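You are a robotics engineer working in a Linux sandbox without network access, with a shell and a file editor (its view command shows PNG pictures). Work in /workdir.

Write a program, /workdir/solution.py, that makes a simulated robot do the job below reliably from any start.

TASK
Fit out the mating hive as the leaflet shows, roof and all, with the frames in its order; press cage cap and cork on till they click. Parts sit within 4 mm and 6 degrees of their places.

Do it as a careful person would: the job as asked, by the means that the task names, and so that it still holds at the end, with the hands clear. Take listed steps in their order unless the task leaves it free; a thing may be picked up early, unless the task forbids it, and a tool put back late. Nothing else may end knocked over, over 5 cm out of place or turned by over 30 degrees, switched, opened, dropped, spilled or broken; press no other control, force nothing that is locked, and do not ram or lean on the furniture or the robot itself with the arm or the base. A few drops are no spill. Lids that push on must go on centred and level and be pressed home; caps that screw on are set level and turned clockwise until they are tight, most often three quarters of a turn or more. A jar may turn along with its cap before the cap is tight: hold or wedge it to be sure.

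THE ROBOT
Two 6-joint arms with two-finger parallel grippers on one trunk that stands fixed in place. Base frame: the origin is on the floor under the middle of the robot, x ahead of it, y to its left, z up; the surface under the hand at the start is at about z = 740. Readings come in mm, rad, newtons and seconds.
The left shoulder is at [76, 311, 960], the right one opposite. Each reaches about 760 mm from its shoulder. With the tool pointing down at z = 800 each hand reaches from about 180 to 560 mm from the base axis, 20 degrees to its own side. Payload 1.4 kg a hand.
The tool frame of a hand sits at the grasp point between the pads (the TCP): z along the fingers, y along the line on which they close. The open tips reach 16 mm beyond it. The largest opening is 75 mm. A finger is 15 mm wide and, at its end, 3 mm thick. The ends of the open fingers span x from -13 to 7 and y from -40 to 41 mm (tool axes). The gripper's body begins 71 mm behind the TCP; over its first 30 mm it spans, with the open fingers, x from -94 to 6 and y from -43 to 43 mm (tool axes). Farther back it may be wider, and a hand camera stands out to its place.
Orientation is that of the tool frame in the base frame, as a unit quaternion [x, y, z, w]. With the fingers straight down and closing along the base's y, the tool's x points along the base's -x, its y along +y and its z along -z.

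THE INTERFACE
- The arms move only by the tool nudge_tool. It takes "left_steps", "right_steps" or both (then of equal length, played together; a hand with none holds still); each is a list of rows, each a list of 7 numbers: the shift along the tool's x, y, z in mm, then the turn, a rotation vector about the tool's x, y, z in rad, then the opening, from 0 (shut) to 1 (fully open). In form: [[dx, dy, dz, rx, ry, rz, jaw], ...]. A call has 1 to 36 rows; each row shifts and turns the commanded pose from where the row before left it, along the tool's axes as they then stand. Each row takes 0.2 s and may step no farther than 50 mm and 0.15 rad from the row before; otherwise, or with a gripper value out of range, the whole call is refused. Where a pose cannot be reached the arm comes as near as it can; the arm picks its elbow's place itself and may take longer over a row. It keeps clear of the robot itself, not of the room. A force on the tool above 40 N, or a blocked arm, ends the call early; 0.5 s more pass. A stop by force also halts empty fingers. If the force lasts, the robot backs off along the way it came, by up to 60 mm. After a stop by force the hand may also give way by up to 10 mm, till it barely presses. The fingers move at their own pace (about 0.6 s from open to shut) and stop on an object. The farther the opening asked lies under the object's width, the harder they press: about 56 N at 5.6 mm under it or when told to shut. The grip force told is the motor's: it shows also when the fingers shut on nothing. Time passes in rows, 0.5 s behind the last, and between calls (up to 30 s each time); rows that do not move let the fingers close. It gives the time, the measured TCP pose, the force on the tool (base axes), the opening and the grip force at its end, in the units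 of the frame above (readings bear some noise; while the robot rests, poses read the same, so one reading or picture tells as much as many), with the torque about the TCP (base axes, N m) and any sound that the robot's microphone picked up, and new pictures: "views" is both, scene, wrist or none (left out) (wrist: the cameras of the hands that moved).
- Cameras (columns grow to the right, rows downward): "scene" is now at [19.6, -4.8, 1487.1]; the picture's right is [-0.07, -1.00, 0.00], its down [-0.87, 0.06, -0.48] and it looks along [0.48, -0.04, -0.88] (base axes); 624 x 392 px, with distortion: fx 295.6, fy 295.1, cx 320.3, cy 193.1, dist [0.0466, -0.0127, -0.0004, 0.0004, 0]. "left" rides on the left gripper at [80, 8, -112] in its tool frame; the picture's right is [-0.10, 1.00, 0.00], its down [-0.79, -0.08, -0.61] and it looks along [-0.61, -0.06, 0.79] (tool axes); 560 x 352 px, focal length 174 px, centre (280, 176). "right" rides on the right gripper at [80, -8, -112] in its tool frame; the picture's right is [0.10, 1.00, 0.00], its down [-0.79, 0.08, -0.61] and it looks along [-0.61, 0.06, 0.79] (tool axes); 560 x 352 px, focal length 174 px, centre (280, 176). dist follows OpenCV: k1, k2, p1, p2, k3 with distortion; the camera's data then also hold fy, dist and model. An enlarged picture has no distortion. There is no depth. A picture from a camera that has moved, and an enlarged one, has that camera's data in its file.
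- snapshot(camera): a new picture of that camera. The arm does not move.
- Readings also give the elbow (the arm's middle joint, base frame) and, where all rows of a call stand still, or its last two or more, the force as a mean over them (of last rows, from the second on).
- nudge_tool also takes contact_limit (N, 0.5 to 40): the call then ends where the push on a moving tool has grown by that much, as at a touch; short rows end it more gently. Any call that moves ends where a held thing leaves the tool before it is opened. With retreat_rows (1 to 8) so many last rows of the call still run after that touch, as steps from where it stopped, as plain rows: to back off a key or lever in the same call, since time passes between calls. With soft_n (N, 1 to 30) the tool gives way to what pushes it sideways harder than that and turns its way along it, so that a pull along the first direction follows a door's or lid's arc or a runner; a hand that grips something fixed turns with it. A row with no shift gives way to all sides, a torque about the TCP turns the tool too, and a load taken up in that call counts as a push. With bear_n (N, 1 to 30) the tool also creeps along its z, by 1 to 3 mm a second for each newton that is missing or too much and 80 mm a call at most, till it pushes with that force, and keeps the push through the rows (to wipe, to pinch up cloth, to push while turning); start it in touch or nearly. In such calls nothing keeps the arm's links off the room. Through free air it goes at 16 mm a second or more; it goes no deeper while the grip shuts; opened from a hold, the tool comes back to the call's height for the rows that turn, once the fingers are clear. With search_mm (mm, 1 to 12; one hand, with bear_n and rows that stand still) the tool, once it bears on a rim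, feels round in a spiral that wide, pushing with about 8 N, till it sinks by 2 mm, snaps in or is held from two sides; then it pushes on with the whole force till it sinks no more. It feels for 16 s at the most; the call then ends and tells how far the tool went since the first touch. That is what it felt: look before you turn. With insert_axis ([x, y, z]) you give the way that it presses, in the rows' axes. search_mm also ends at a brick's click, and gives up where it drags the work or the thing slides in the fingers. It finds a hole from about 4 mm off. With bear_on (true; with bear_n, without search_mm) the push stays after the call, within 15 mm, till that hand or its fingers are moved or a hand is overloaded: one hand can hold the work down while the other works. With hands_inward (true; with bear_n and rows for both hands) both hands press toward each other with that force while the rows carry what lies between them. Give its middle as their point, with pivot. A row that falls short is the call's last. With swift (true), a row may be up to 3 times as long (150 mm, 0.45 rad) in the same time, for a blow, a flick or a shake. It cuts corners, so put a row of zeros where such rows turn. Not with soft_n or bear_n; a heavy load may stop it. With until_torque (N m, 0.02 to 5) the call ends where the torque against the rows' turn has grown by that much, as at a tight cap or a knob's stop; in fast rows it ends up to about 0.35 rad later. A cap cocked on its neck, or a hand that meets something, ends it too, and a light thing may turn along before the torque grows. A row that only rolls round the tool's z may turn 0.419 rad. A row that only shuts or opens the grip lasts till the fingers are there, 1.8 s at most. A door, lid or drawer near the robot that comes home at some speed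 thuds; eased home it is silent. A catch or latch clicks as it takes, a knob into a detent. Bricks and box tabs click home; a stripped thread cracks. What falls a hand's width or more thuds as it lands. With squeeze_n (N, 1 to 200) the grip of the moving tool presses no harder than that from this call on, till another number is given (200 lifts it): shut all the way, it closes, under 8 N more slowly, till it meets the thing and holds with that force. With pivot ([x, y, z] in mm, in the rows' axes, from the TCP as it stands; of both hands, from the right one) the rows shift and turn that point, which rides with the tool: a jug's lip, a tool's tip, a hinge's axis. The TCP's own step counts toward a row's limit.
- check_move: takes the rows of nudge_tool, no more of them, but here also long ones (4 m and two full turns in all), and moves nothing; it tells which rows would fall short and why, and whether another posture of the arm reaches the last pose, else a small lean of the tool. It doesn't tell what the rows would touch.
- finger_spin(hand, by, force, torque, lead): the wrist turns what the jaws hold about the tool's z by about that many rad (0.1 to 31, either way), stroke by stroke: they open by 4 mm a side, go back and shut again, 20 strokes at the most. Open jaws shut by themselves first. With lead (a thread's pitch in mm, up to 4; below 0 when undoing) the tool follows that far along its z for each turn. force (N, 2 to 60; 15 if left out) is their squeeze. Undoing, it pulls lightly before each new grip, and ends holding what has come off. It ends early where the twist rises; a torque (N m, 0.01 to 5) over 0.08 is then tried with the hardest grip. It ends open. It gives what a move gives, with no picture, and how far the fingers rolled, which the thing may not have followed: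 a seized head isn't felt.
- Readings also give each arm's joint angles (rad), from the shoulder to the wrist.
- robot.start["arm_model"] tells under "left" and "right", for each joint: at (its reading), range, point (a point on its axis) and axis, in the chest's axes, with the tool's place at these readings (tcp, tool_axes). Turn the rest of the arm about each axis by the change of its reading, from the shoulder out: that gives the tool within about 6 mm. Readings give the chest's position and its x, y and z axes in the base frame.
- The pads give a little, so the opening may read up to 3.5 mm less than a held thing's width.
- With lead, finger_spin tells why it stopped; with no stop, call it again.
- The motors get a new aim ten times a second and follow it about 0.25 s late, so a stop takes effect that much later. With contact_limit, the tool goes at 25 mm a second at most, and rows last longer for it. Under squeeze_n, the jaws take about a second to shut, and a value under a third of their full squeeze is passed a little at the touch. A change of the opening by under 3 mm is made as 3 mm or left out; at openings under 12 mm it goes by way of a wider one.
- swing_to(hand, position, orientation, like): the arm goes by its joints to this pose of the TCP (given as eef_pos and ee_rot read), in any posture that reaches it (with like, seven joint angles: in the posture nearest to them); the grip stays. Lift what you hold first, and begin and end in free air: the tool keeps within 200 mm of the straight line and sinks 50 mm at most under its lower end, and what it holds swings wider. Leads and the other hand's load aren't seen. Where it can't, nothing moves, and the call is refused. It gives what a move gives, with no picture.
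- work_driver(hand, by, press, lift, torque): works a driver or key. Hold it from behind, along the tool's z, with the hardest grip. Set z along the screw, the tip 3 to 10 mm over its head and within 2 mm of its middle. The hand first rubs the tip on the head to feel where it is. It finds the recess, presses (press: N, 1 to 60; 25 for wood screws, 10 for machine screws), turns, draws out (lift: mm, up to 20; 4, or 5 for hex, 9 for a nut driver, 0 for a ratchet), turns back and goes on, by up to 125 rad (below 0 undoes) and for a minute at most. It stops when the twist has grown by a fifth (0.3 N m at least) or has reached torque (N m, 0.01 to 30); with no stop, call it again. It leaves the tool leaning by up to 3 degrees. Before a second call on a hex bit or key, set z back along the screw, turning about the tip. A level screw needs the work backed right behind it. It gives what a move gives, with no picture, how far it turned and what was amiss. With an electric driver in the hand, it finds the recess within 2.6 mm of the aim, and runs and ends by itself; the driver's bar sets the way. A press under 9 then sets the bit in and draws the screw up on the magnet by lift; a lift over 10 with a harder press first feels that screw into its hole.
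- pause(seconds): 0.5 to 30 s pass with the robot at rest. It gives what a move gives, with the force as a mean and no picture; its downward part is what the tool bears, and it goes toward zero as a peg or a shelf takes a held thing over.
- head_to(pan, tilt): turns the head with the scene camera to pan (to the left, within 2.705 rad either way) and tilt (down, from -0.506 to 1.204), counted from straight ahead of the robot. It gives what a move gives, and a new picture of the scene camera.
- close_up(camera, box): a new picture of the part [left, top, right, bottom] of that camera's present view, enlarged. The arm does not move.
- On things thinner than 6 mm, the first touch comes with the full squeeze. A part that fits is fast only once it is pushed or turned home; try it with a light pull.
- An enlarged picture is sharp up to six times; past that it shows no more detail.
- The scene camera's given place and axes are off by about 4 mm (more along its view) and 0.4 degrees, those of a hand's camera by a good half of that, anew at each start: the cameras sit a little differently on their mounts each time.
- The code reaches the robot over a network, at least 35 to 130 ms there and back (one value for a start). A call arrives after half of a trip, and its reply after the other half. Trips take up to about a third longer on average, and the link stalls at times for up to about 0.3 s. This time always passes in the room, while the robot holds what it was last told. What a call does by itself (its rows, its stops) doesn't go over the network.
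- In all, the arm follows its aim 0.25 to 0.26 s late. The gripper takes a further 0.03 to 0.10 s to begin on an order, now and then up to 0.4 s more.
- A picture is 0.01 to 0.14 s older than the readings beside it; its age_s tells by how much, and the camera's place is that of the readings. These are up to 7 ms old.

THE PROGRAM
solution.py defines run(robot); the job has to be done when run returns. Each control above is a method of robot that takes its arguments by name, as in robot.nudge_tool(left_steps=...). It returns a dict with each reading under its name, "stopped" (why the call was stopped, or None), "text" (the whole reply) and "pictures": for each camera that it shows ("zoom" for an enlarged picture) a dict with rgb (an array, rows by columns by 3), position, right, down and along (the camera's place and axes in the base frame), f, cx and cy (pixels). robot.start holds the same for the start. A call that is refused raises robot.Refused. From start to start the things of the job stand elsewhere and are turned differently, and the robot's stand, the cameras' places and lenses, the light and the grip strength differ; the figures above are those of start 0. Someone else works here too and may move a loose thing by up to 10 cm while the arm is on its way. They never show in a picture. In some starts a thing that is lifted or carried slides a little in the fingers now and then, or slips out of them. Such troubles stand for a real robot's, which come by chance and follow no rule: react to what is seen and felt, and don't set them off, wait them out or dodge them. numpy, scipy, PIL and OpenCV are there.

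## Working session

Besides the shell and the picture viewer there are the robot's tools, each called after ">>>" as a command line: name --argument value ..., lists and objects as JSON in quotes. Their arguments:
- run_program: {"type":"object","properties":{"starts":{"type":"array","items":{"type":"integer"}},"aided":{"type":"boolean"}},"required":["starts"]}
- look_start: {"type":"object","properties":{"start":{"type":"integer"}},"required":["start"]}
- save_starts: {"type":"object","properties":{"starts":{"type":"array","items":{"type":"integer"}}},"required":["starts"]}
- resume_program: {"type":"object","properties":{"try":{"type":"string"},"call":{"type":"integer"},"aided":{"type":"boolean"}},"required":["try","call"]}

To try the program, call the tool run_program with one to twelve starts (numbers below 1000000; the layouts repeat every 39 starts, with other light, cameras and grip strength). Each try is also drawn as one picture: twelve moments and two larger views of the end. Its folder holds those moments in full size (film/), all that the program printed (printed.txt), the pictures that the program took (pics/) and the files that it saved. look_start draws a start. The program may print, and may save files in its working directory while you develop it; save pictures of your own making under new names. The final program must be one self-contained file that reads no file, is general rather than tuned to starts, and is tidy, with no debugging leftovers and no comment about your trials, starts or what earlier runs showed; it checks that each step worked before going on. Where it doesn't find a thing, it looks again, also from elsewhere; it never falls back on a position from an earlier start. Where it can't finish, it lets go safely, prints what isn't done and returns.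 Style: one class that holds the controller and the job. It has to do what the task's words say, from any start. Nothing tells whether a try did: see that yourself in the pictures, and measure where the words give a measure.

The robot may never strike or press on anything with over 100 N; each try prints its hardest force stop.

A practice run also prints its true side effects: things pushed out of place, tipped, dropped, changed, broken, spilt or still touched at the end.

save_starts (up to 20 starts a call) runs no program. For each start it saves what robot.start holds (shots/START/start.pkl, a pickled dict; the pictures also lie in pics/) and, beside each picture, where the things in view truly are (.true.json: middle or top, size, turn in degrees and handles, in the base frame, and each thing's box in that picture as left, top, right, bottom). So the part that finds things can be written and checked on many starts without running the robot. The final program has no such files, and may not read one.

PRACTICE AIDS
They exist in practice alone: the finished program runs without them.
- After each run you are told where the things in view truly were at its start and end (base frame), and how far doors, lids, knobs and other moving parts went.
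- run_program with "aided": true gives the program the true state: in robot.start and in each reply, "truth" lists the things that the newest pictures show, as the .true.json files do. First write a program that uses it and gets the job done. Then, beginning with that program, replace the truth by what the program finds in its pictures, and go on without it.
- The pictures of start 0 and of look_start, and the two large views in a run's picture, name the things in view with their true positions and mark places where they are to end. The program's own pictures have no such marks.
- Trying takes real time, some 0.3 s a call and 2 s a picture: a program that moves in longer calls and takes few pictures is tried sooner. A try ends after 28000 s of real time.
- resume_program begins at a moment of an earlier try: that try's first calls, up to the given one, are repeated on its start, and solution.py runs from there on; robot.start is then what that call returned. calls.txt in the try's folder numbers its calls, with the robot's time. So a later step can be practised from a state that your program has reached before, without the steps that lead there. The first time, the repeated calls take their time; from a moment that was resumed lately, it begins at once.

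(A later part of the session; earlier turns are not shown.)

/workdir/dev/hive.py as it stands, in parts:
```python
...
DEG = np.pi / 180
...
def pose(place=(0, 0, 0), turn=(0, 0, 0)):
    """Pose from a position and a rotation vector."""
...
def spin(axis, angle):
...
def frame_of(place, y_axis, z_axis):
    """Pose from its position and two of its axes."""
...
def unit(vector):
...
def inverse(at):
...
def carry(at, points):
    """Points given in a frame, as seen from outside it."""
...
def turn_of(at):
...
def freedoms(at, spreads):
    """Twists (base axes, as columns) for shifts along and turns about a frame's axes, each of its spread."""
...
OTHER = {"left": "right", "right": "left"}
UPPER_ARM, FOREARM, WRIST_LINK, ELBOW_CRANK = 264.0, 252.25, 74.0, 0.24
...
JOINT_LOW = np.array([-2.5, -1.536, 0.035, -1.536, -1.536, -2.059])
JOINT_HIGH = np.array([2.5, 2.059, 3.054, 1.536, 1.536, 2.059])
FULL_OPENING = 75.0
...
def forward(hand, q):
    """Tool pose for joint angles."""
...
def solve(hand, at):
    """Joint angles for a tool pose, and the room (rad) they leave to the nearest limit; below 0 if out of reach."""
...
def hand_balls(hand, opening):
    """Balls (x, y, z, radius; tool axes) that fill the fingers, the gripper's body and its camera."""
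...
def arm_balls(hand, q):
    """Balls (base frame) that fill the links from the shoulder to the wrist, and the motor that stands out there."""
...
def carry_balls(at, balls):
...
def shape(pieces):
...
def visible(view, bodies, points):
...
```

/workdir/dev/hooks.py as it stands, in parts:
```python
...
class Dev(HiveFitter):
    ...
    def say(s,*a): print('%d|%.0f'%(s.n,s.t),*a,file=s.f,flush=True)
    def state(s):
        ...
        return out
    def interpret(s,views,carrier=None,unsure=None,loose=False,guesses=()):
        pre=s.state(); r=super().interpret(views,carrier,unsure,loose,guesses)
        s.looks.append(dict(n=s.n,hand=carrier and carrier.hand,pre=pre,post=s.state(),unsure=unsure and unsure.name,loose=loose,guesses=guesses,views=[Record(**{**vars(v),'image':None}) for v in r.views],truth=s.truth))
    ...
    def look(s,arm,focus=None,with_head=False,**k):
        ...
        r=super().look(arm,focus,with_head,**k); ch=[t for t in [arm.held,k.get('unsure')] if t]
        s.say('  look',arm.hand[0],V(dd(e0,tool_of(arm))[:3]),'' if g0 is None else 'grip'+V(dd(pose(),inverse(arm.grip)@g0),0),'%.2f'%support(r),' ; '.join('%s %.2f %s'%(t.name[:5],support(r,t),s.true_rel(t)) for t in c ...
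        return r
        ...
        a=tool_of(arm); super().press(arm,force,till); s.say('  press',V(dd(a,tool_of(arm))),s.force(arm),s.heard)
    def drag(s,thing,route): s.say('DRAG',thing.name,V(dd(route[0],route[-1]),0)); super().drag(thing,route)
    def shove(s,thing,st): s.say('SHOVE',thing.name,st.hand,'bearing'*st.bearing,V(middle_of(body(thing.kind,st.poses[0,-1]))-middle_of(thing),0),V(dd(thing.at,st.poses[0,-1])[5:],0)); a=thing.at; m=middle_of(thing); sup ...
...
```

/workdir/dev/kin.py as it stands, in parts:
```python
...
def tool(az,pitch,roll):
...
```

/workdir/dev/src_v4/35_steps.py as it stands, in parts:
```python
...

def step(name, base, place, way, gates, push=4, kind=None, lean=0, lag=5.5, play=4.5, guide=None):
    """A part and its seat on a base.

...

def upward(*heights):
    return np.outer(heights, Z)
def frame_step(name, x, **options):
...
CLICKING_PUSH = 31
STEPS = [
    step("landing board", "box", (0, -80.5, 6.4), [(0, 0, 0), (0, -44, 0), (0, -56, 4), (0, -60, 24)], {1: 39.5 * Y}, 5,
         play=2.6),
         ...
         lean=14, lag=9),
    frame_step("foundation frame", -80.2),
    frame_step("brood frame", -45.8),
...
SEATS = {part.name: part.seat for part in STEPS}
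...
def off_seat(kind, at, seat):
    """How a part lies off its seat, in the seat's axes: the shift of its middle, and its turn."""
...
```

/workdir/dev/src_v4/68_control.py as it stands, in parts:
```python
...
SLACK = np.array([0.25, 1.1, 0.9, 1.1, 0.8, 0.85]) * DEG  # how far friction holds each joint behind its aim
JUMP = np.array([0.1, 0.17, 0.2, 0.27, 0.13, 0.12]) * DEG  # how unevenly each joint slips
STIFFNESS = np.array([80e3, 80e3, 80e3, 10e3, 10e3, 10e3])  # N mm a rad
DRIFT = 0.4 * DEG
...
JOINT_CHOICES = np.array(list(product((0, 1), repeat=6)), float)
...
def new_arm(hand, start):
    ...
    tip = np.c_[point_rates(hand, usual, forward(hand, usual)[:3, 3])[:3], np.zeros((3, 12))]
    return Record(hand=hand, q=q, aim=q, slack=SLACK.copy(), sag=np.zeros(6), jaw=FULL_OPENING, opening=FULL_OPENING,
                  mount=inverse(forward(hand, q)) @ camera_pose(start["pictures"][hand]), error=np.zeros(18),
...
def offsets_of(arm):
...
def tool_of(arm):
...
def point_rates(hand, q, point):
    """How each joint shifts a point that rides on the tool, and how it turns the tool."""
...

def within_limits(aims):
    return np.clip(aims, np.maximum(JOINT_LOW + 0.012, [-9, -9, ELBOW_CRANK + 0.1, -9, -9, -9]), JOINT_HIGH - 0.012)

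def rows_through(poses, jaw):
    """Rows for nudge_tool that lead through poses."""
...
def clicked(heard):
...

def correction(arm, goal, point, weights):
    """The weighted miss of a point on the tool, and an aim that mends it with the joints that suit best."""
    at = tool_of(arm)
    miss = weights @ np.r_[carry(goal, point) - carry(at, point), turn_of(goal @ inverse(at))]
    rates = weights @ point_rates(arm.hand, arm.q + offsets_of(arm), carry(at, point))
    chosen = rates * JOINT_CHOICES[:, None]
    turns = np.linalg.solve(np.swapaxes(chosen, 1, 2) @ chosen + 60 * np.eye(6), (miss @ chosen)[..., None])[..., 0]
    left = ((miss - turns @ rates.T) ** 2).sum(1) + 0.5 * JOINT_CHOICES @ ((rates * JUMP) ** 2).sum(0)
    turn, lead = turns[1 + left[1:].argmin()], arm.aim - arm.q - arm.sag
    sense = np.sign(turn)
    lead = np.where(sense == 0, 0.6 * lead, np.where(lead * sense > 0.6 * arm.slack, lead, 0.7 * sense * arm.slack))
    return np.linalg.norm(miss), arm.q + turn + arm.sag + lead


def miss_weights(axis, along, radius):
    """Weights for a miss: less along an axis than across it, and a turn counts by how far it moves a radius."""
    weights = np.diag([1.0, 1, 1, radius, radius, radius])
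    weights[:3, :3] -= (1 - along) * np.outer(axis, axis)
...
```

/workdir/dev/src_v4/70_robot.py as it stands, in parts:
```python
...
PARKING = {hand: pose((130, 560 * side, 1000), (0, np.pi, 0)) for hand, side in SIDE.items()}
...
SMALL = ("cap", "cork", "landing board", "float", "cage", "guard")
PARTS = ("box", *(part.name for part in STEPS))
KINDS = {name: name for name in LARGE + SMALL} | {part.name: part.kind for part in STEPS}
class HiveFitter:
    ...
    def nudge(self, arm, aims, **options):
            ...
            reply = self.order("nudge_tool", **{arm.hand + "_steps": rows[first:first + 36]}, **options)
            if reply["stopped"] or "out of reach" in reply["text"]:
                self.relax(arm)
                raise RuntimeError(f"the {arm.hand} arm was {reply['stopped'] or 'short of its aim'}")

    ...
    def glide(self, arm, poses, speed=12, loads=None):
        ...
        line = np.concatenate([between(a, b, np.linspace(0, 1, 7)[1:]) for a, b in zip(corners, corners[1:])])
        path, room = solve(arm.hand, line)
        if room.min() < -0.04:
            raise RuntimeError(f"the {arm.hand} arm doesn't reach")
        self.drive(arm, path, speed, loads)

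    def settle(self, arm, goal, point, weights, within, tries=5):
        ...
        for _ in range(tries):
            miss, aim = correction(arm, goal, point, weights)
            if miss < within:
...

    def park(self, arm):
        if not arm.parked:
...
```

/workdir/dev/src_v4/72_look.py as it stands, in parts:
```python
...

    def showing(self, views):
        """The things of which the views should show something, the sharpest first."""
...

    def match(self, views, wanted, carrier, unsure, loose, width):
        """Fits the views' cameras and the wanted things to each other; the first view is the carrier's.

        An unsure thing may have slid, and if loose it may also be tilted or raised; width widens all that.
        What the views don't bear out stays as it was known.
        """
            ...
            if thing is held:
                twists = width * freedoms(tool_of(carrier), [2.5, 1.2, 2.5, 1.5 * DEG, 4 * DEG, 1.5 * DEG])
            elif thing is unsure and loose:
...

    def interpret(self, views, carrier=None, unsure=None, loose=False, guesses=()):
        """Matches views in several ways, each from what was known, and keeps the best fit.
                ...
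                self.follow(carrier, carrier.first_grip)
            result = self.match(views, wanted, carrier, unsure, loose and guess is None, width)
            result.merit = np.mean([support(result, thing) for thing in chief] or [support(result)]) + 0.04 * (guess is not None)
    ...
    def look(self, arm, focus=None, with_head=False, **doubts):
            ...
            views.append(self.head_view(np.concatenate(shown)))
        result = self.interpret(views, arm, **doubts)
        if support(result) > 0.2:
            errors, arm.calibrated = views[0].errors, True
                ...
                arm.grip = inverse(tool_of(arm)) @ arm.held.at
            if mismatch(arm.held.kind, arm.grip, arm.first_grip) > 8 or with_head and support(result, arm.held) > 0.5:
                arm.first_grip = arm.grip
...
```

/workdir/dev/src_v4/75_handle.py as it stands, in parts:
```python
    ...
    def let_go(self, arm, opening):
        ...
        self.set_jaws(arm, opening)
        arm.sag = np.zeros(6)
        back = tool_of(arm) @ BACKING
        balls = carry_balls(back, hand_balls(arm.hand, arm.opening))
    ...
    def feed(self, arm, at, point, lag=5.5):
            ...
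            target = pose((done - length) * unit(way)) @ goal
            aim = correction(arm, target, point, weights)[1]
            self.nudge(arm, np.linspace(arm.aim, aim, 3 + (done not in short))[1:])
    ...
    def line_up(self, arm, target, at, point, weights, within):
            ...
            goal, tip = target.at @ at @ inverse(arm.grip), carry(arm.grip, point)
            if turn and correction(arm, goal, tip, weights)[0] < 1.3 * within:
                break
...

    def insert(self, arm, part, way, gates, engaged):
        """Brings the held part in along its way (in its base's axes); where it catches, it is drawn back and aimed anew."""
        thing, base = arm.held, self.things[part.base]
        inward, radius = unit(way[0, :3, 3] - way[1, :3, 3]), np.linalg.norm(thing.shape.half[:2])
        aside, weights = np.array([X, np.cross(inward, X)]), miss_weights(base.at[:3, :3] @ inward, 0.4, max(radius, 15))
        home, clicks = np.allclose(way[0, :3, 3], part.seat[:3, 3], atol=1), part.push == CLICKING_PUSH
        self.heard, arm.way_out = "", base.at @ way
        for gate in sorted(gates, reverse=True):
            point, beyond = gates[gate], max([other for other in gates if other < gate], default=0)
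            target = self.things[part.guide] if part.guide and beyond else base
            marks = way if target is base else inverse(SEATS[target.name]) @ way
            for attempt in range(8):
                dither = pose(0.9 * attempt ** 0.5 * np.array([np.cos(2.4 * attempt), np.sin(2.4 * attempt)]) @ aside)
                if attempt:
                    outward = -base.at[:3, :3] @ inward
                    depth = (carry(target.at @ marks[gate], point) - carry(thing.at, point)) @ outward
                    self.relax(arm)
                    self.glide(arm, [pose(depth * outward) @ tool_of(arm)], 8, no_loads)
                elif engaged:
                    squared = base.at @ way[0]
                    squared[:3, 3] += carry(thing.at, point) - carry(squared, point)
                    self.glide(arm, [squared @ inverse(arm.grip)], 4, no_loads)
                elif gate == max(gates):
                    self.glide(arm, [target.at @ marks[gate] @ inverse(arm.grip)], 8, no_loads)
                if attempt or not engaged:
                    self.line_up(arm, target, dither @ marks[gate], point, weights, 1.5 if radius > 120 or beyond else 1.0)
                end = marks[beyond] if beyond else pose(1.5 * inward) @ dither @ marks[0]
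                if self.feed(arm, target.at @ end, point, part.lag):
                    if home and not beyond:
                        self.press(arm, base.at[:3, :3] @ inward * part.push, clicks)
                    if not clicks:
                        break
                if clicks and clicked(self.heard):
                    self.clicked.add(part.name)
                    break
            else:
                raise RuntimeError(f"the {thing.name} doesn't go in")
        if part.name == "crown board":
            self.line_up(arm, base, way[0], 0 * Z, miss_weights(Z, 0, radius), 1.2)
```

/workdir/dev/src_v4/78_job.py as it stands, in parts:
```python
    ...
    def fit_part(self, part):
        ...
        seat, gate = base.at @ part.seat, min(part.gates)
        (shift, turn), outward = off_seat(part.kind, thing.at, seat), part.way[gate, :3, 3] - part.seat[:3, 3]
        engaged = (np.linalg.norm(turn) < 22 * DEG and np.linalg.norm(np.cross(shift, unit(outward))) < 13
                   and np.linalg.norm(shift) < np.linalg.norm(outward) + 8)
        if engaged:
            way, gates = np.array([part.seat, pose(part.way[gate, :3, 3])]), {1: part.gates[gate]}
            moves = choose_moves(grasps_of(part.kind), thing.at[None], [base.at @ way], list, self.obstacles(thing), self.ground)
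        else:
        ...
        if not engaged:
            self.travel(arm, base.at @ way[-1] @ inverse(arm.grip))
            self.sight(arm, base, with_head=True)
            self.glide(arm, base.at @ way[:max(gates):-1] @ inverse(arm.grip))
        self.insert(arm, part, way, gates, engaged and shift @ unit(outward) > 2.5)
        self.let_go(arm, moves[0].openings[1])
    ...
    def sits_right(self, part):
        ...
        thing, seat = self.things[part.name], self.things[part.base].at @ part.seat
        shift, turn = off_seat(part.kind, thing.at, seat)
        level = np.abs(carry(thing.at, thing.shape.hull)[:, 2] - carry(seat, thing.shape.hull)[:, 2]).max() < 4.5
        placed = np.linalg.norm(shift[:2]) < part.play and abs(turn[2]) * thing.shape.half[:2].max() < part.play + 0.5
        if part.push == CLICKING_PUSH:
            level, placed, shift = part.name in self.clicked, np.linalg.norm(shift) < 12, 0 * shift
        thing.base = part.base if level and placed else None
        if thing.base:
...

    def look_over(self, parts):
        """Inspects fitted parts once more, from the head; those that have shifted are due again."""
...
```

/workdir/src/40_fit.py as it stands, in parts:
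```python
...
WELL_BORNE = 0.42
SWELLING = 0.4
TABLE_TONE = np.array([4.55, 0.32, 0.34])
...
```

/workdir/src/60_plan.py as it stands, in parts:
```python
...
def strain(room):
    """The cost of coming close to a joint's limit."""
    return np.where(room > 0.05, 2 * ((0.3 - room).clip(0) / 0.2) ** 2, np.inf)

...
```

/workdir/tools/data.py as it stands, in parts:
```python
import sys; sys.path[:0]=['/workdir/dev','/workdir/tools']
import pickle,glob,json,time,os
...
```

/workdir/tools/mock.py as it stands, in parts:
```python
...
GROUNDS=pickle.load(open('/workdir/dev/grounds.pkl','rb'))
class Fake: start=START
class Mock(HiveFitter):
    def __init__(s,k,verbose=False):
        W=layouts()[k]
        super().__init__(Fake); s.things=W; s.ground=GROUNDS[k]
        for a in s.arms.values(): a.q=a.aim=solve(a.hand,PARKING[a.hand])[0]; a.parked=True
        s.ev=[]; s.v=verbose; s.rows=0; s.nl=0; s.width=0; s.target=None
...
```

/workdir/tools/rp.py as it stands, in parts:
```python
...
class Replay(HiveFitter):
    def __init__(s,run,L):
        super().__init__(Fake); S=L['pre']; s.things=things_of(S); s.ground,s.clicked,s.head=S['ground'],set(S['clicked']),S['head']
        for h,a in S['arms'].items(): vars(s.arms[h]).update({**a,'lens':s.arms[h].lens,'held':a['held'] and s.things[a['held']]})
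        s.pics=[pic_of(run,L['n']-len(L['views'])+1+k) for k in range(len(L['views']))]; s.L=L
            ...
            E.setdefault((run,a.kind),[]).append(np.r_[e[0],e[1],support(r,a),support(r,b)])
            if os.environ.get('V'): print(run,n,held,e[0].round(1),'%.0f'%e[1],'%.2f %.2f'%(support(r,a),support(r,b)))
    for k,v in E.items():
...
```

```bash
cd /workdir && cp -r src dev/src_v5 && cat > /tmp/e1.py <<'EOF'
import sys; sys.path[:0]=['/workdir/tools','/workdir']; from ed import *
sub('40_fit.py','SWELLING = 0.4','SWELLING = 0.3')
# ---- ways with turns
cut('35_steps.py','def step(','def upward(','''def step(name, base, place, way, gates, push=4, kind=None, sag=0, lag=5.5, play=4.5, guide=None):
    """A part and its seat on a base.

    way lists offsets from the seat, from where the part is let go outward. At a gate, given by its number
    on the way, a point of the part is about to enter something: the base, or first a guide. An offset may also
    hold a turn (degrees) about that point. push (N) brings the part home. A part that stays behind its aim by
    more than lag has caught on something. It may seem to sit beside its seat by play, which is small for
    the parts that nothing holds in place.
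    """
    rows, point = np.array([np.r_[row, np.zeros(6 - len(row))] for row in way]), gates[min(gates)]
    mouth = rows[min(gates), :3]
    return Record(name=name, kind=kind or name, base=base, seat=pose(place, sag * DEG * X), gates=gates, push=push,
                  way=pose(place + rows[:, :3] + point, rows[:, 3:] * DEG) @ pose(-point), lag=lag, play=play,
                  guide=guide, outward=np.sign(mouth) * (np.abs(mouth) == np.abs(mouth).max()), depth=np.abs(mouth).max())


''')
cut('35_steps.py','    step("landing board"','    frame_step("foundation','''    # Their slots are tight, so these two go in by one corner, which finds the slot's walls before they are squared.
    step("landing board", "box", (0, -80.5, 6.4),
         [(0, 0, 0), (0.5, -30, 0.7), (2.5, -37, 1.5, 0, 0, 4), (-2.5, -37.5, 5.5, -12, 0, 4), (-2.5, -37.5, -3, -12, 0, 4),
          (-2.5, -48, -3, -12, 0, 4), (-2.5, -58, 0, -6, 0, 2), (0, -60, 24)], {5: 39.5 * Y + 9 * Z}, 5, sag=1.2, play=2.6),
    # The fingers that pick the guard up leave it leaning in the mouth of its guides; its handle takes it home.
    step("guard", "box", (0, -81, 26),
         [(0, 1.7, 27, 14, 0, 0), (0.5, 1.7, 30.5, 14, 0, 0), (3, 1.7, 35, 14, 9, 0), (-3.5, 1.7, 35.5, 14, 9, 0),
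          (-3.5, 1.7, 48, 14, 9, 0), (-5, -10, 55, 14, 6, 0), (-5, -28, 63, 14, 3, 0)], {4: 0 * Z}, 10, lag=7.5),
''')
# ---- control
sub('68_control.py','STIFFNESS = ','MOST_LEAD = 5 * DEG  # how far an aim may run ahead of a joint that is held back\nSTIFFNESS = ')
sub('68_control.py','slack=SLACK.copy(), sag=np.zeros(6), jaw=FULL_OPENING, opening=FULL_OPENING,','slack=SLACK, jump=JUMP, sag=np.zeros(6), jaw=FULL_OPENING, opening=FULL_OPENING,')
cut('68_control.py','def within_limits','def rows_through','''def within_limits(aims, margin=0.012):
    return np.clip(aims, np.maximum(JOINT_LOW + margin, [-9, -9, ELBOW_CRANK + 0.1, -9, -9, -9]), JOINT_HIGH - margin)


def postures_for(arm, tools):
    """Postures that bring the TCP to the places of some poses, turned as near to them as the joints allow."""
    reached = tools
    for _ in range(5):
        reached = np.concatenate([reached[..., :3], tools[..., 3:]], -1)
        postures = within_limits(solve(arm.hand, reached)[0] - offsets_of(arm), 0.035) + offsets_of(arm)
        reached = forward(arm.hand, postures)
    misses = inverse(tools) @ reached
    if np.linalg.norm(misses[:, :3, 3], axis=1).max() > 8 or np.linalg.norm(turn_of(misses), axis=1).max() > 14 * DEG:
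        raise RuntimeError(f"the {arm.hand} arm doesn't reach")
    return postures


''')
cut('68_control.py','def correction','def miss_weights','''def correction(arm, goal, point, weights):
    """The weighted miss of a point on the tool, and the turns and the aim that mend it with the joints that suit best."""
    at = tool_of(arm)
    miss = weights @ np.r_[carry(goal, point) - carry(at, point), turn_of(goal @ inverse(at))]
    rates = weights @ point_rates(arm.hand, arm.q + offsets_of(arm), carry(at, point))
    chosen = rates * JOINT_CHOICES[:, None]
    turns = np.linalg.solve(np.swapaxes(chosen, 1, 2) @ chosen + 60 * np.eye(6), (miss @ chosen)[..., None])[..., 0]
    senses, lead = np.sign(turns), (arm.aim - arm.q - arm.sag).clip(-MOST_LEAD, MOST_LEAD)
    leads = np.where(senses == 0, 0.6 * lead, np.where(lead * senses > 0.6 * arm.slack, lead, 0.7 * senses * arm.slack))
    aims = arm.q + turns + arm.sag + leads
    possible = turns + (within_limits(aims) - aims) * JOINT_CHOICES
    left = ((miss - possible @ rates.T) ** 2).sum(1) + 0.5 * JOINT_CHOICES @ ((rates * arm.jump) ** 2).sum(0)
    best = 1 + left[1:].argmin()
    return Record(miss=np.linalg.norm(miss), turns=turns[best], aim=aims[best])


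''')
sub('70_robot.py','''            if reply["stopped"] or "out of reach" in reply["text"]:
                self.relax(arm)''','''            if reply["stopped"] or "out of reach" in reply["text"]:
                arm.aim = arm.q
                self.relax(arm)''')
sub('70_robot.py','''        path, room = solve(arm.hand, line)
        if room.min() < -0.04:
            raise RuntimeError(f"the {arm.hand} arm doesn't reach")
        self.drive(arm, path, speed, loads)
''','''        self.drive(arm, postures_for(arm, line), speed, loads)
''')
cut('70_robot.py','            miss, aim = correction','    def park','''            start, mend = arm.q, correction(arm, goal, point, weights)
            if mend.miss < within:
                return
            self.nudge(arm, [(arm.aim + mend.aim) / 2, mend.aim])
            moved = (arm.q - start) * np.sign(mend.turns)
            arm.jump = np.where(moved > 0.001, np.maximum(JUMP, (arm.jump + moved - np.abs(mend.turns)) / 2), arm.jump)

    def clearance(self, arm, postures):
        """How far an arm and its load would stay, in each of some postures, from all that they must keep off."""
        own, tools = hand_balls(arm.hand, max(arm.opening, arm.jaw)), forward(arm.hand, postures)
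        as_read = off_robot(carry_balls(forward(arm.hand, postures - offsets_of(arm)), own))
        if arm.held:
            own = np.r_[own, carry_balls(arm.grip, filling(arm.held.kind))]
        balls = np.concatenate([carry_balls(tools, own), arm_balls(arm.hand, postures)[..., 3:, :]], -2)
        margins = [gaps(balls, [*self.obstacles(arm.held), *self.lost.values()]).min(-1), over_table(balls),
                   off_robot(balls), as_read, (780 - np.abs(balls[..., 1]) - balls[..., 3]).min(-1)]
        if arm.held:
            margins.append(10 - off_table(carry(tools @ arm.grip, [arm.held.shape.middle]), self.ground))
        return np.min(margins, axis=0)

    def travel(self, arm, goal, opening=None):
        """Takes the tool through free air to a pose, the other arm out of its way."""
        if goal is not PARKING[arm.hand]:
            self.park(self.arms[OTHER[arm.hand]])
        arm.jaw = arm.jaw if opening is None else min(opening, FULL_OPENING)
        end, clearance = postures_for(arm, goal[None])[0], partial(self.clearance, arm)
        for _ in range(3):
            path = find_path(arm.hand, arm.q + offsets_of(arm), end, clearance, self.dice)
            if path is not None:
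                return self.drive(arm, np.concatenate([np.linspace(a, b, 6)[1:] for a, b in zip(path, path[1:])]),
                                  26 if arm.held else 34)
            if not self.edge_away(arm):
                break
        raise RuntimeError(f"the {arm.hand} arm finds no way")

    def edge_away(self, arm):
        """Moves an arm a little, to where it has more room; tells whether there is such a place."""
        start = arm.q + offsets_of(arm)
        nearby = within_limits(arm.q + 0.05 * self.dice.normal(size=(500, 6)), 0.05) + offsets_of(arm)
        margins = self.clearance(arm, np.linspace(start, nearby, 4))
        best = margins.sum(0).argmax()
        if margins[-1, best] < margins[0, best] + 2:
            return False
        self.drive(arm, nearby[[best]], 6, no_loads)
        return True

''')
sub('75_handle.py','arm.sag = np.zeros(6)\n        back','arm.sag, arm.jump = np.zeros(6), JUMP\n        back')
sub('75_handle.py','aim = correction(arm, target, point, weights)[1]','aim = correction(arm, target, point, weights).aim')
sub('75_handle.py','correction(arm, goal, tip, weights)[0] <','correction(arm, goal, tip, weights).miss <')
cut('75_handle.py','    def insert(',None,'''    def insert(self, arm, part, way, gates, engaged):
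        """Brings the held part in along its way (in its base's axes); where it catches, it is drawn back and aimed anew."""
        thing, base, radius = arm.held, self.things[part.base], np.linalg.norm(arm.held.shape.half[:2])
        aside, outward = np.array([X, np.cross(X, part.outward)]), base.at[:3, :3] @ part.outward
        weights, home = miss_weights(outward, 0.4, max(radius, 15)), np.allclose(way[0, :3, 3], part.seat[:3, 3], atol=1)
        self.heard, arm.way_out = "", base.at @ way
        for gate in sorted(gates, reverse=True):
            point, beyond = gates[gate], max([other for other in gates if other < gate], default=0)
            target = self.things[part.guide] if part.guide and beyond else base
            marks = way if target is base else inverse(SEATS[target.name]) @ way
            for attempt in range(4):
                dither = pose(1.1 * attempt ** 0.5 * np.array([np.cos(2.4 * attempt), np.sin(2.4 * attempt)]) @ aside)
                if attempt:
                    depth = (carry(target.at @ marks[gate], point) - carry(thing.at, point)) @ outward
                    self.relax(arm)
                    self.glide(arm, [pose(depth * outward) @ tool_of(arm)], 8, no_loads)
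                elif engaged:
                    squared = base.at @ way[0]
                    squared[:3, 3] += carry(thing.at, point) - carry(squared, point)
                    self.glide(arm, [squared @ inverse(arm.grip)], 4, no_loads)
                elif gate == max(gates):
                    self.glide(arm, [target.at @ marks[gate] @ inverse(arm.grip)], 8, no_loads)
                if attempt or not engaged:
                    self.line_up(arm, target, dither @ marks[gate], point, weights, 1.5 if radius > 120 or beyond else 1.0)
                    if gate > beyond + 1:
                        self.glide(arm, target.at @ dither @ marks[gate - 1:beyond:-1] @ inverse(arm.grip), 3, no_loads)
                end = marks[beyond] if beyond else pose(-1.5 * part.outward) @ dither @ marks[0]
                if self.feed(arm, target.at @ end, point, part.lag):
                    break
            else:
                raise RuntimeError(f"the {thing.name} doesn't go in")
        if home:
            self.press(arm, -part.push * outward, part.push == CLICKING_PUSH)
        if part.push == CLICKING_PUSH:
            if not clicked(self.heard):
                raise RuntimeError(f"the {thing.name} doesn't click")
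            self.clicked.add(part.name)
        if part.name == "crown board":
            self.line_up(arm, base, way[0], 0 * Z, miss_weights(Z, 0, radius), 1.2)
''')
# ---- looking: stereo
sub('72_look.py','''    def showing(self, views):''','''    def stereo(self, arm, tool):
        """How well (0 to 1) the head would tell the place of a hand's load along the sight of that hand's camera."""
        points = carry(tool @ arm.grip, arm.held.shape.edges[:, :2].mean(1))
        blind = np.r_[carry_balls(tool, hand_balls(arm.hand, arm.opening)),
                      arm_balls(arm.hand, solve(arm.hand, tool)[0]) + [0, 0, 0, 12]]
        share = visible(Record(**{**vars(self.head), "blind": blind}), self.obstacles(arm.held), points).mean()
        return share * np.linalg.norm(np.cross(unit(points.mean(0) - self.head.at[:3, 3]), tool[:3, :3] @ CAMERA_SIGHT))

    def show(self, arm, near, base):
        """Holds a load where the head sees it well, not far from a tool pose, and looks at it together with a base."""
        middle, marks = carry(near @ arm.grip, arm.held.shape.middle), carry(base.at, base.shape.edges[:, :2].mean(1))
        tools = (pose(middle + self.dice.uniform((-70, -70, 0), (70, 70, 90), (1500, 3)))
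                 @ spin(Z, self.dice.uniform(-1.8, 1.8, 1500)) @ pose(turn=0.3 * self.dice.normal(size=(1500, 3)))
                 @ pose(-middle) @ near)
        postures, room = solve(arm.hand, tools)

        def merit(k):
            shown = in_sight(Record(**{**vars(arm.lens), "at": tools[k] @ arm.mount}), marks).mean()
            detour = span(arm.hand, postures[k], solve(arm.hand, near)[0])
            return self.stereo(arm, tools[k]).clip(max=0.6) + 0.5 * min(shown, 0.8) - detour / 2500

        some = np.flatnonzero(room > 0.15)[:400]
        some = some[self.clearance(arm, postures[some]) > 22][:150] if len(some) else some
        if len(some):
            self.travel(arm, tools[max(some, key=merit)])
            self.sight(arm, base, with_head=True)

    def showing(self, views):''')
sub('72_look.py','def match(self, views, wanted, carrier, unsure, loose, width):','def match(self, views, wanted, carrier, unsure, loose, width, depth):')
sub('72_look.py','''        An unsure thing may have slid, and if loose it may also be tilted or raised; width widens all that.
        What the views''','''        An unsure thing may have slid, and if loose it may also be tilted or raised. The carrier's load may have slid
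        in the fingers, along its camera's sight by depth. width widens all that. What the views''')
sub('72_look.py','twists = width * freedoms(tool_of(carrier), [2.5, 1.2, 2.5, 1.5 * DEG, 4 * DEG, 1.5 * DEG])',
 '''along_sight = tool_of(carrier) @ frame_of((0, 0, 0), Y, CAMERA_SIGHT)
                twists = width * freedoms(along_sight, [2.5, 1.2, depth, 1.5 * DEG, 4 * DEG, 1.5 * DEG])''')
sub('72_look.py','def interpret(self, views, carrier=None, unsure=None, loose=False, guesses=()):','def interpret(self, views, carrier=None, unsure=None, loose=False, guesses=(), depth=2.5):')
sub('72_look.py','loose and guess is None, width)','loose and guess is None, width, depth)')
sub('72_look.py','''        result = self.interpret(views, arm, **doubts)
''','''        gauged = arm.held and with_head and self.stereo(arm, tool_of(arm)) > FAIR_STEREO
        small = arm.held and np.linalg.norm(arm.held.shape.half) < 75
        result = self.interpret(views, arm, depth=0.5 if small and not gauged else 2.5, **doubts)
''')
sub('72_look.py','or with_head and support(result, arm.held) > 0.5:','or gauged and support(result, arm.held) > 0.33:')
sub('70_robot.py','PARTS = (','FAIR_STEREO = 0.2\nPARTS = (')
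# ---- job
sub('78_job.py','''        (shift, turn), outward = off_seat(part.kind, thing.at, seat), part.way[gate, :3, 3] - part.seat[:3, 3]
        engaged = (np.linalg.norm(turn) < 22 * DEG and np.linalg.norm(np.cross(shift, unit(outward))) < 13
                   and np.linalg.norm(shift) < np.linalg.norm(outward) + 8)
        if engaged:
            way, gates = np.array([part.seat, pose(part.way[gate, :3, 3])]), {1: part.gates[gate]}
''','''        shift, turn = off_seat(part.kind, thing.at, seat)
        engaged = (np.linalg.norm(turn) < 22 * DEG and np.linalg.norm(np.cross(shift, part.outward)) < 13
                   and np.linalg.norm(shift) < part.depth + 8)
        if engaged:
            way, gates = np.array([part.seat, *part.way[1:gate + 1]]), {gate: part.gates[gate]}
''')
sub('78_job.py','''            self.travel(arm, base.at @ way[-1] @ inverse(arm.grip))
            self.sight''','''            if self.stereo(arm, base.at @ way[max(gates)] @ inverse(arm.grip)) < 1.5 * FAIR_STEREO:
                self.show(arm, base.at @ way[-1] @ inverse(arm.grip), base)
            self.travel(arm, base.at @ way[-1] @ inverse(arm.grip))
            self.sight''')
sub('78_job.py','shift @ unit(outward) > 2.5','shift @ part.outward > 2.5')
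sub('78_job.py','''        level = np.abs(carry(thing.at''','''        shift -= min(shift @ part.outward, 0) * part.outward
        level = np.abs(carry(thing.at''')
sub('60_plan.py','2 * ((0.3 - room).clip(0) / 0.2) ** 2, np.inf)','2 * ((0.3 - room).clip(0) / 0.2) ** 2 + ((0.12 - room).clip(0) / 0.03) ** 2, np.inf)')
# ---- hooks
H='/workdir/dev/hooks.py'
sub(H,'''def interpret(s,views,carrier=None,unsure=None,loose=False,guesses=()):
        pre=s.state(); r=super().interpret(views,carrier,unsure,loose,guesses)''','''def interpret(s,views,carrier=None,unsure=None,loose=False,guesses=(),depth=2.5):
        pre=s.state(); r=super().interpret(views,carrier,unsure,loose,guesses,depth)''')
sub(H,'weights)[0]','weights).miss',0)
sub(H,"'%.2f'%support(r),' ; '","'%.2f'%support(r),'st%.2f'%s.stereo(arm,tool_of(arm)) if with_head and arm.held else '',' ; '")
sub(H,"    def drag(s,","    def show(s,arm,near,base): s.say('  show'); super().show(arm,near,base)\n    def edge_away(s,arm): r=super().edge_away(arm); s.say('  ! edge_away',r); return r\n    def drag(s,")
EOF
python3 /tmp/e1.py && python3 build.py && cat tools/data.py | head -40; cd tools; export OMP_NUM_THREADS=1; sed -i "s/vars(s.arms\[h\]).update({\*\*a,/vars(s.arms[h]).update({'jump':JUMP,**a,/" rp.py; python3 - <<'EOF'
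import re
s=open('rp.py').read()
s=s.replace("print(run,n,held,e[0].round(1)","print(run,n,held,'st%.2f'%m.stereo(m.arms[L['hand']],tool_of(m.arms[L['hand']])) if len(m.pics)>1 else '-',e[0].round(1)")
open('rp.py','w').write(s)
EOF
ls ../runs | tail -12
```

```text
import sys; sys.path[:0]=['/workdir/dev','/workdir/tools']
import pickle,glob,json,time,os
import hive
from hive import *
from mont import mont
np.set_printoptions(precision=2,suppress=True,linewidth=170)
KIND={'hive box':'box','mouse guard':'guard','frame feeder':'feeder','feeder float':'float','queen cage':'cage','cage cap':'cap','feed cork':'cork','hive roof':'roof','frame rack':'rack'}
def true_body(t):
    k=KIND.get(t['name'],t['name'])
    if k not in SHAPES: return None
    S=SHAPES[k]; R=spin(Z,t['yaw']*DEG)@spin(X,t['tilt']*DEG if k=='guard' else 0)
    at=pose(t['centre'])@R@pose(-S.middle)
    if k=='leaflet': return body(k,pose(np.r_[t['centre'][:2],740])@spin(Z,t['yaw']*DEG)@pose([0,-3.5,0],[-26.8*DEG,0,0]))
    if t['tilt']==0: at[2,3]=t['foot_top_z'][0]
    elif k=='guard' and t['tilt']==60: at[2,3]-=carry(at,S.hull)[:,2].min()-740
    return body(k,at)
def true_bodies(lists):
    out=[]
    for L in lists:
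        for t in L or []:
            b=true_body(t)
            if b is None: continue
            if any(o.kind==b.kind and (b.kind!='brood frame' or np.linalg.norm(o.at[:3,3]-b.at[:3,3])<15) for o in out): continue
            if any(o.kind==b.kind for o in out): b.name+=' 2'
            out.append(b)
    return out
def shots_truth(s): return [json.load(open(f))['things'] for f in glob.glob(f'/workdir/shots/{s%39}/pics/*.true.json')]
def load_pic(f):
    p={k:(np.array(v) if isinstance(v,list) else v) for k,v in json.load(open(f[:-4]+'.json')).items()}; p['rgb']=cv2.imread(f)[...,::-1].copy(); return p
SETS={int(d.split('start')[1]):d for d in sorted(glob.glob('/workdir/runs/010_*')+glob.glob('/workdir/runs/013_*'))}
def load(s):
    d=SETS[s]; f=d+'/data.pkl'; D=pickle.load(open(f,'rb')) if os.path.exists(f) else dict(wrist=[],scene=dict(truth=[]))
    D['mosaic']=stitch([load_pic(d+'/pics/%03d_zoom.png'%k) for k in range(4,10)])
    D['bodies']=true_bodies([D['scene']['truth']]+shots_truth(s)+[w[2]['truth'] for w in D['wrist']]+[D.get('leaf',{}).get('truth')])
    return D
def read(r,h):
    return pose(r[h+'_eef_pos'],Rotation.from_quat(r[h+'_ee_rot']).as_rotvec())
def diff(A,B): return np.r_[B[:3,3]-A[:3,3],turn_of(B@inverse(A))/DEG]
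def draw(v,bodies,wanted=None,k=1,col=(255,255,0),crop=None):
    im=cv2.resize(v.image[...,::-1].clip(0,255).astype(np.uint8),None,fx=k,fy=k,interpolation=cv2.INTER_CUBIC)
025_start35
025_start36
025_start38
025_start6
026_start19
026_start20
026_start25
026_start29
027_start2
027_start20
027_start29
027_start7
```

```bash
cd /workdir && sed -i 's/margins.append(10 - off_table/margins.append(-10 - off_table/' src/70_robot.py && python3 build.py && cd tools && export OMP_NUM_THREADS=1 && time V=1 python3 rp.py cap,guard,cork,landing,cage,float 027_start2 027_start7 027_start20 2>&1 | grep -v " - \[" | awk '{printf "%s%s", $0, (NR%2?" | ":"\n")}' | sed 's/027_start//g; s/  */ /g' | cut -c1-200 | head -90
```

```text
2 208 landing board st0.23 [-0.6 -1. -0.7] -1 0.48 0.59 | 2 213 landing board st0.23 [-0.6 -0.3 -1.2] 0 0.46 0.59
2 220 landing board st0.23 [-0.4 -0.1 -0.8] 0 0.48 0.59 | 2 226 landing board st0.19 [-1. -0.3 -1.2] 0 0.54 0.58
2 236 landing board st0.19 [-0.3 0.2 -0.8] 0 0.59 0.60 | 2 313 guard st0.19 [-0.4 0.7 5.3] 1 0.34 0.58
2 317 guard st0.23 [-0.9 0.5 4.2] 0 0.47 0.53 | 2 324 guard st0.27 [-0.6 -0. 3.7] 1 0.50 0.53
2 330 guard st0.27 [-0.1 0.6 3.5] 0 0.51 0.52 | 2 745 float st0.49 [-0.5 -0.6 0.1] 0 0.55 0.75
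2 749 float st0.52 [-0.5 -1.3 -0.8] 0 0.61 0.80 | 2 754 float st0.49 [-0.5 -0.2 -0.5] -0 0.60 0.79
2 859 cage st0.27 [ 2.2 -0.8 0.6] -1 0.47 0.64 | 2 864 cage st0.25 [ 1.4 -0.3 0.5] -0 0.51 0.53
2 867 cage st0.26 [ 0.7 -0.6 1. ] 0 0.50 0.54 | 2 894 cork st0.22 [-0.4 -0.2 0.3] 3 0.44 0.63
2 899 cork st0.27 [ 0.3 -0.6 -0.2] -2 0.48 0.53 | 2 906 cork st0.13 [ 0.5 -0.5 0.8] -5 0.53 0.55
2 934 cap st0.26 [ 0.1 -0.1 -0.4] 2 0.60 0.64 | 2 938 cap st0.25 [ 0.2 0.6 -1.3] 1 0.62 0.55
2 945 cap st0.25 [ 1.3 2.8 -2.7] 1 0.59 0.56 | 2 952 cap st0.26 [ 1. 3. -2.7] 1 0.55 0.57
2 975 cap st0.29 [ 1.6 3.5 -0.7] -20 0.62 0.63 | 2 982 cap st0.24 [ 2.1 2.9 -4. ] -19 0.63 0.59
2 989 cap st0.23 [ 2. 3.6 -2.8] -19 0.60 0.62 | 2 1011 cap st0.35 [-0.2 -1.1 12.5] -8 0.64 0.29
2 1018 cap st0.29 [0.4 0.4 0.1] 1 0.72 0.59 | 2 1025 cap st0.25 [-0.2 0.4 -0.5] 1 0.73 0.65
7 209 landing board st0.27 [-1.5 1.2 -0.4] -1 0.53 0.58 | 7 217 landing board st0.19 [-0.5 0.9 -0.2] -0 0.47 0.58
7 224 landing board st0.19 [-0.5 1.4 -0.9] 0 0.46 0.60 | 7 230 landing board st0.27 [-0.7 0.7 -0.1] 0 0.49 0.58
7 267 landing board st0.00 [0.4 0.7 2.9] 1 0.68 0.47 | 7 274 landing board st0.03 [0.9 1. 2. ] 0 0.65 0.46
7 281 landing board st0.03 [0.2 1.2 2. ] 1 0.54 0.51 | 7 296 landing board st0.03 [0.4 1.2 1.4] -1 0.59 0.50
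7 299 landing board st0.03 [-0.2 1.3 1.9] -0 0.55 0.51 | 7 308 landing board st0.03 [-0.2 1.9 1.9] -0 0.58 0.50
7 312 landing board st0.03 [0.1 2. 1.5] -1 0.56 0.50 | 7 320 landing board st0.03 [0.3 1.2 1.9] -1 0.54 0.53
7 327 landing board st0.03 [-0.6 1. 2.7] 0 0.62 0.50 | 7 331 landing board st0.03 [-0.4 1.5 2.1] -1 0.55 0.50
7 340 landing board st0.03 [-0.6 1.6 1.5] -1 0.60 0.49 | 7 347 landing board st0.03 [-0.4 1.5 1.8] -1 0.60 0.49
7 351 landing board st0.03 [-0.1 1.1 2. ] -1 0.58 0.49 | 7 363 landing board st0.03 [-0.3 1.8 3.1] 1 0.54 0.54
7 369 landing board st0.03 [0.2 1.2 2.6] -0 0.55 0.51 | 7 378 landing board st0.03 [-0.5 1.4 2.5] -0 0.58 0.49
7 382 landing board st0.03 [-0.6 1.7 2. ] -1 0.56 0.51 | 7 394 landing board st0.03 [-0.8 1.2 1.3] -1 0.56 0.51
7 397 landing board st0.03 [0.1 1.7 2.5] -1 0.57 0.49 | 7 434 landing board st0.00 [0.4 1.3 3.7] 0 0.55 0.48
7 441 landing board st0.00 [0.2 1.1 3. ] 1 0.61 0.48 | 7 448 landing board st0.00 [-0.3 1.8 2.1] 1 0.62 0.49
7 463 landing board st0.00 [0.4 1.7 2.1] 1 0.57 0.45 | 7 471 landing board st0.00 [0.1 1.2 2. ] -0 0.56 0.45
7 476 landing board st0.00 [0.6 1.3 1.9] -1 0.62 0.47 | 7 486 landing board st0.00 [1.2 0.5 0.5] 1 0.55 0.45
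7 493 landing board st0.00 [-0.2 1.3 3.8] -1 0.62 0.49 | 7 500 landing board st0.00 [-0.2 1.2 2.8] -0 0.62 0.47
7 516 landing board st0.00 [-0.1 1.1 1.6] 0 0.56 0.47 | 7 523 landing board st0.00 [-0.5 0.5 1.2] -1 0.60 0.47
7 533 landing board st0.00 [-0.3 2. 2.2] -1 0.58 0.45 | 7 537 landing board st0.00 [-0.1 2. 1.6] -0 0.58 0.45
7 547 landing board st0.00 [-0.4 0.8 1.8] -0 0.59 0.45 | 7 582 landing board st0.10 [-1.2 0.4 2.6] -1 0.55 0.48
7 589 landing board st0.11 [-1.7 0.1 2.8] 1 0.44 0.52 | 7 596 landing board st0.11 [-2.1 0.5 2.4] 0 0.43 0.51
7 608 landing board st0.11 [-3.1 1. 4.9] 1 0.44 0.52 | 7 613 landing board st0.15 [-1.5 0.9 1.4] 3 0.40 0.50
7 620 landing board st0.11 [-2.8 1. 3.2] -0 0.43 0.51 | 7 633 landing board st0.43 [-1.4 0.3 -1.5] -6 0.34 0.45
7 640 landing board st0.43 [-1.4 0.5 -1. ] -2 0.33 0.45 | 7 647 landing board st0.43 [-1.8 -0.1 -0.1] -1 0.37 0.47
7 658 landing board st0.40 [-0.4 0.6 -0.8] -5 0.32 0.45 | 7 665 landing board st0.44 [-0.1 1.4 -0.1] -5 0.34 0.46
7 669 landing board st0.40 [ 0.4 1. -0.1] -7 0.37 0.44 | 7 678 landing board st0.44 [-1.6 0.7 -2. ] -2 0.35 0.44
7 685 landing board st0.44 [ 0.2 0.6 -0.3] -6 0.32 0.46 | 7 692 landing board st0.44 [ 0.7 1.2 -0.5] -5 0.40 0.45
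7 706 landing board st0.44 [ 0.1 0.6 -0.9] -4 0.35 0.45 | 7 713 landing board st0.40 [-0.7 0.3 -1.7] -1 0.36 0.47
7 720 landing board st0.36 [ 0.4 0.5 -0.3] -6 0.37 0.43 | 7 736 landing board st0.40 [-1. -0.2 -1.2] -1 0.36 0.45
7 743 landing board st0.32 [ 0.1 0.8 -1. ] -5 0.38 0.47 | 7 750 landing board st0.48 [-1. 0.3 -0.8] -2 0.36 0.44
7 790 landing board st0.00 [-0.4 1.6 0.8] 1 0.58 0.53 | 7 795 landing board st0.00 [-0.1 1.9 0.9] 0 0.62 0.55
7 800 landing board st0.00 [-0.1 1.4 1.2] -1 0.61 0.55 | 7 810 landing board st0.00 [0.2 1.3 1.5] -2 0.60 0.56
7 819 landing board st0.00 [-0.1 1.7 1.3] -2 0.62 0.51 | 7 826 landing board st0.00 [-0. 1.2 1.4] -2 0.61 0.54
7 833 landing board st0.00 [0.2 1.6 0.7] -3 0.59 0.55 | 7 845 landing board st0.00 [0.2 0.2 1.4] -2 0.57 0.56
7 849 landing board st0.00 [-0.1 0.2 1.4] -3 0.60 0.53 | 7 866 landing board st0.00 [ 0.4 -1.8 7.6] -2 0.68 0.44
7 871 landing board st0.00 [0.7 0.8 1.4] -1 0.62 0.54 | 7 874 landing board st0.00 [0.3 1.3 1.2] -1 0.62 0.54
7 887 landing board st0.00 [0. 1. 1.] -0 0.61 0.54 | 7 896 landing board st0.00 [-0.2 1. 1.2] -1 0.55 0.58
7 901 landing board st0.00 [0.4 1.4 0.9] -3 0.61 0.55 | 7 950 guard st0.05 [-2.7 -1.6 1.3] 3 0.31 0.53
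7 954 guard st0.05 [-1.1 0.7 3.9] 0 0.39 0.50 | 7 958 guard st0.05 [-0.9 0.7 4.1] 0 0.46 0.48
7 965 guard st0.05 [-0.7 0.4 3.4] 1 0.46 0.48 | 7 1320 float st0.44 [-1.3 -0.2 2.1] 0 0.57 0.65
7 1326 float st0.48 [-1.7 0.8 -3.1] -2 0.63 0.76 | 7 1333 float st0.46 [-0.1 -0.3 -0. ] -1 0.59 0.73
7 1340 float st0.44 [0. 0.1 0.6] -1 0.57 0.74 | 7 1351 float st0.46 [ 0.3 0.2 -0.1] 0 0.58 0.74
7 1359 float st0.46 [-0.5 -0.5 3.3] -0 0.58 0.74 | 7 1363 float st0.46 [0.7 0.2 0.2] 1 0.59 0.75
7 1369 float st0.46 [-0. 0.1 -0.2] 1 0.58 0.76 | 7 1462 cage st0.11 [1. 0.5 2.5] 0 0.51 0.64
7 1467 cage st0.11 [1. 0.8 0.8] -0 0.47 0.54 | 7 1471 cage st0.11 [1.1 0.4 1.2] 0 0.49 0.54
7 1474 cage st0.11 [0.6 0.9 1.1] 0 0.51 0.54 | 7 1503 cork st0.25 [-0.7 0.5 0.4] 3 0.47 0.64
7 1508 cork st0.30 [-0.5 0.7 0.6] -2 0.45 0.53 | 7 1512 cork st0.30 [-0.8 0.4 -0.5] -2 0.47 0.53
7 1539 cap st0.30 [0.4 0.5 0.2] 1 0.57 0.63 | 7 1543 cap st0.29 [ 0.7 0.3 -0.6] -0 0.68 0.58
7 1550 cap st0.30 [ 0.6 0.1 -0.8] 1 0.69 0.62 | 7 1553 cap st0.29 [ 0.3 0.8 -0.9] 0 0.68 0.62
20 159 landing board st0.19 [-1.6 -0.1 0.4] -1 0.64 0.35 | 20 164 landing board st0.16 [-1.2 -0.3 0.9] -0 0.75 0.41
20 169 landing board st0.11 [-0.9 -0.5 0.3] -1 0.71 0.38 | 20 178 landing board st0.08 [-1.5 -0.6 0.1] 0 0.69 0.34
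20 183 landing board st0.16 [-1.3 -0.9 -0.2] -1 0.71 0.35 | 20 192 landing board st0.11 [-1.5 -0.7 0.4] 1 0.72 0.35
20 196 landing board st0.11 [-1.2 -1. 0.4] -1 0.71 0.37 | 20 205 landing board st0.11 [-1.2 -0.9 0.5] -1 0.76 0.35
20 212 landing board st0.11 [-1.3 -0.1 1.2] 1 0.75 0.36 | 20 216 landing board st0.08 [-1.6 -0.4 0.7] -1 0.71 0.37
20 228 landing board st0.14 [-1.5 -0.8 2.2] -0 0.72 0.34 | 20 235 landing board st0.14 [-1.8 -1. 1.6] -1 0.73 0.37
20 248 landing board st0.08 [-2.2 -0.6 1.3] 1 0.75 0.39 | 20 252 landing board st0.08 [-1.7 -0.9 1.7] 0 0.71 0.37
20 261 landing board st0.11 [-1.3 -0.9 0.5] 2 0.68 0.36 | 20 265 landing board st0.22 [-1.5 -0.7 1.5] -0 0.71 0.35
20 276 landing board st0.14 [-2.1 -1. 1.1] -0 0.69 0.35 | 20 280 landing board st0.16 [-1.9 -0.1 1.1] -0 0.74 0.36
('2', 'landing board') 5 mean [-0.6 -0.3 -1. 0.1] rms xy 0.8 z 1.0 tilt 0.5 sup [0.51 0.59] | ('2', 'guard') 4 mean [-0.5 0.4 4.2 0.4] rms xy 0.8 z 4.3 tilt 0.5 sup [0.46 0.54]
('2', 'float') 3 mean [-0.5 -0.7 -0.4 0.1] rms xy 1.0 z 0.6 tilt 0.2 sup [0.59 0.78] | ('2', 'cage') 3 mean [ 1.4 -0.6 0.7 -0.2] rms xy 1.7 z 0.7 tilt 0.4 sup [0.5 0.57]
('2', 'cork') 3 mean [ 0.1 -0.4 0.3 -1.3] rms xy 0.6 z 0.5 tilt 3.9 sup [0.48 0.57] | ('2', 'cap') 10 mean [ 0.8 1.6 -0.2 -5.9] rms xy 2.6 z 4.5 tilt 11.0 sup [0.63 0.57]
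('7', 'landing board') 73 mean [-0.3 1. 1.3 -1.1] rms xy 1.5 z 2.1 tilt 2.3 sup [0.52 0.5 ] | ('7', 'guard') 4 mean [-1.3 0. 3.2 1.2] rms xy 1.8 z 3.4 tilt 1.7 sup [0.4 0.5]
('7', 'float') 8 mean [-0.3 0.1 0.3 -0.2] rms xy 0.9 z 1.8 tilt 1.0 sup [0.59 0.73] | ('7', 'cage') 4 mean [0.9 0.7 1.4 0.1] rms xy 1.2 z 1.5 tilt 0.3 sup [0.49 0.56]
('7', 'cork') 3 mean [-0.7 0.5 0.2 -0.3] rms xy 0.9 z 0.5 tilt 2.4 sup [0.46 0.56] | ('7', 'cap') 4 mean [ 0.5 0.4 -0.5 0.4] rms xy 0.7 z 0.7 tilt 0.7 sup [0.65 0.61]
('20', 'landing board') 18 mean [-1.5 -0.6 0.9 -0.1] rms xy 1.7 z 1.1 tilt 0.7 sup [0.72 0.36] | 
real	0m42.874s
user	0m40.297s
sys	0m2.410s
```

```bash
cd /workdir && cat > /tmp/e2.py <<'EOF'
import sys; sys.path[:0]=['/workdir/tools','/workdir']; from ed import *
sub('70_robot.py','FAIR_STEREO = 0.2','FAIR_STEREO = 0.3')
sub('78_job.py','1.5 * FAIR_STEREO','1.3 * FAIR_STEREO')
M='/workdir/tools/mock.py'
sub(M,"class Fake:","HEAD=pickle.load(open(sorted(glob.glob('/workdir/runs/027_start7/state*.pkl'),key=len)[-1],'rb'))['head']\nclass Fake:")
sub(M,"s.ground=GROUNDS[k]\n","s.ground=GROUNDS[k]; s.head=HEAD\n")
sub(M,"    def look_over","    def show(s,arm,near,base):\n        super().show(arm,near,base)\n        if s.v: print('      show %.2f -> %.2f'%(s.stereo(arm,near),s.stereo(arm,tool_of(arm))))\n    def edge_away(s,arm): s.say('EDGE'); return super().edge_away(arm)\n    def look_over")
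EOF
python3 /tmp/e2.py && python3 build.py && cd tools && export OMP_NUM_THREADS=1 && (python3 mock.py 29 > /tmp/a.txt 2>&1 & python3 mock.py 14 > /tmp/b.txt 2>&1; wait); cat /tmp/a.txt /tmp/b.txt | tr '\n' ' ' | sed 's/  */ /g' | cut -c1-2500
```

```text
 stop(float,r4) drag(box) stop(landi,l7) stop(landi,l2) show 0.27 -> 0.71 lan:l10 show 0.09 -> 0.57 gua:l8 gua:r1 fou:l7 bro:l10 sec:l7 hon:l8 fee:l11 show 0.33 -> 0.69 flo:r3 cro:r2 stop(cage,l3) show 0.17 -> 0.50 cag:l6 show 0.29 -> 0.56 cor:r3 show 0.27 -> 0.69 cap:r8 roo:r3 The hive is fitted out. 29 15s sim773 looks86 stop(float,r4) drag(box) stop(landi,l7) stop(landi,l2) lan:l10 gua:l8 gua:r1 fou:l7 bro:l10 sec:l7 hon:l8 fee:l11 flo:r3 cro:r2 stop(cage,l3) cag:l6 cor:r3 cap:r8 roo:r3 stop(cork,r1) drag(box) stop(float,l4) stop(cage,r3) stop(landi,l7) stop(landi,l3) show 0.03 -> 0.63 lan:r5 show 0.00 -> 0.92 gua:l8 gua:r1 stop(found,l2) fou:l11 show 0.20 -> 0.62 bro:r10 stop(secon,l2) show 0.25 -> 0.61 sec:r4 stop(honey,l2) show 0.22 -> 0.62 hon:r3 show 0.32 -> 0.61 fee:r9 stop(float,l2) flo:r3 stop(crown,r3) cro:r2 show 0.06 -> 0.36 cag:r6 show 0.15 -> 0.58 cor:r3 show 0.34 -> 0.59 cap:r5 roo:r9 The hive is fitted out. 14 21s sim1028 looks113 stop(cork,r1) drag(box) stop(float,l4) stop(cage,r3) stop(landi,l7) stop(landi,l3) lan:r5 gua:l8 gua:r1 stop(found,l2) fou:l11 bro:r10 stop(secon,l2) sec:r4 stop(honey,l2) hon:r3 fee:r9 stop(float,l2) flo:r3 stop(crown,r3) cro:r2 cag:r6 cor:r3 cap:r5 roo:r9 
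```

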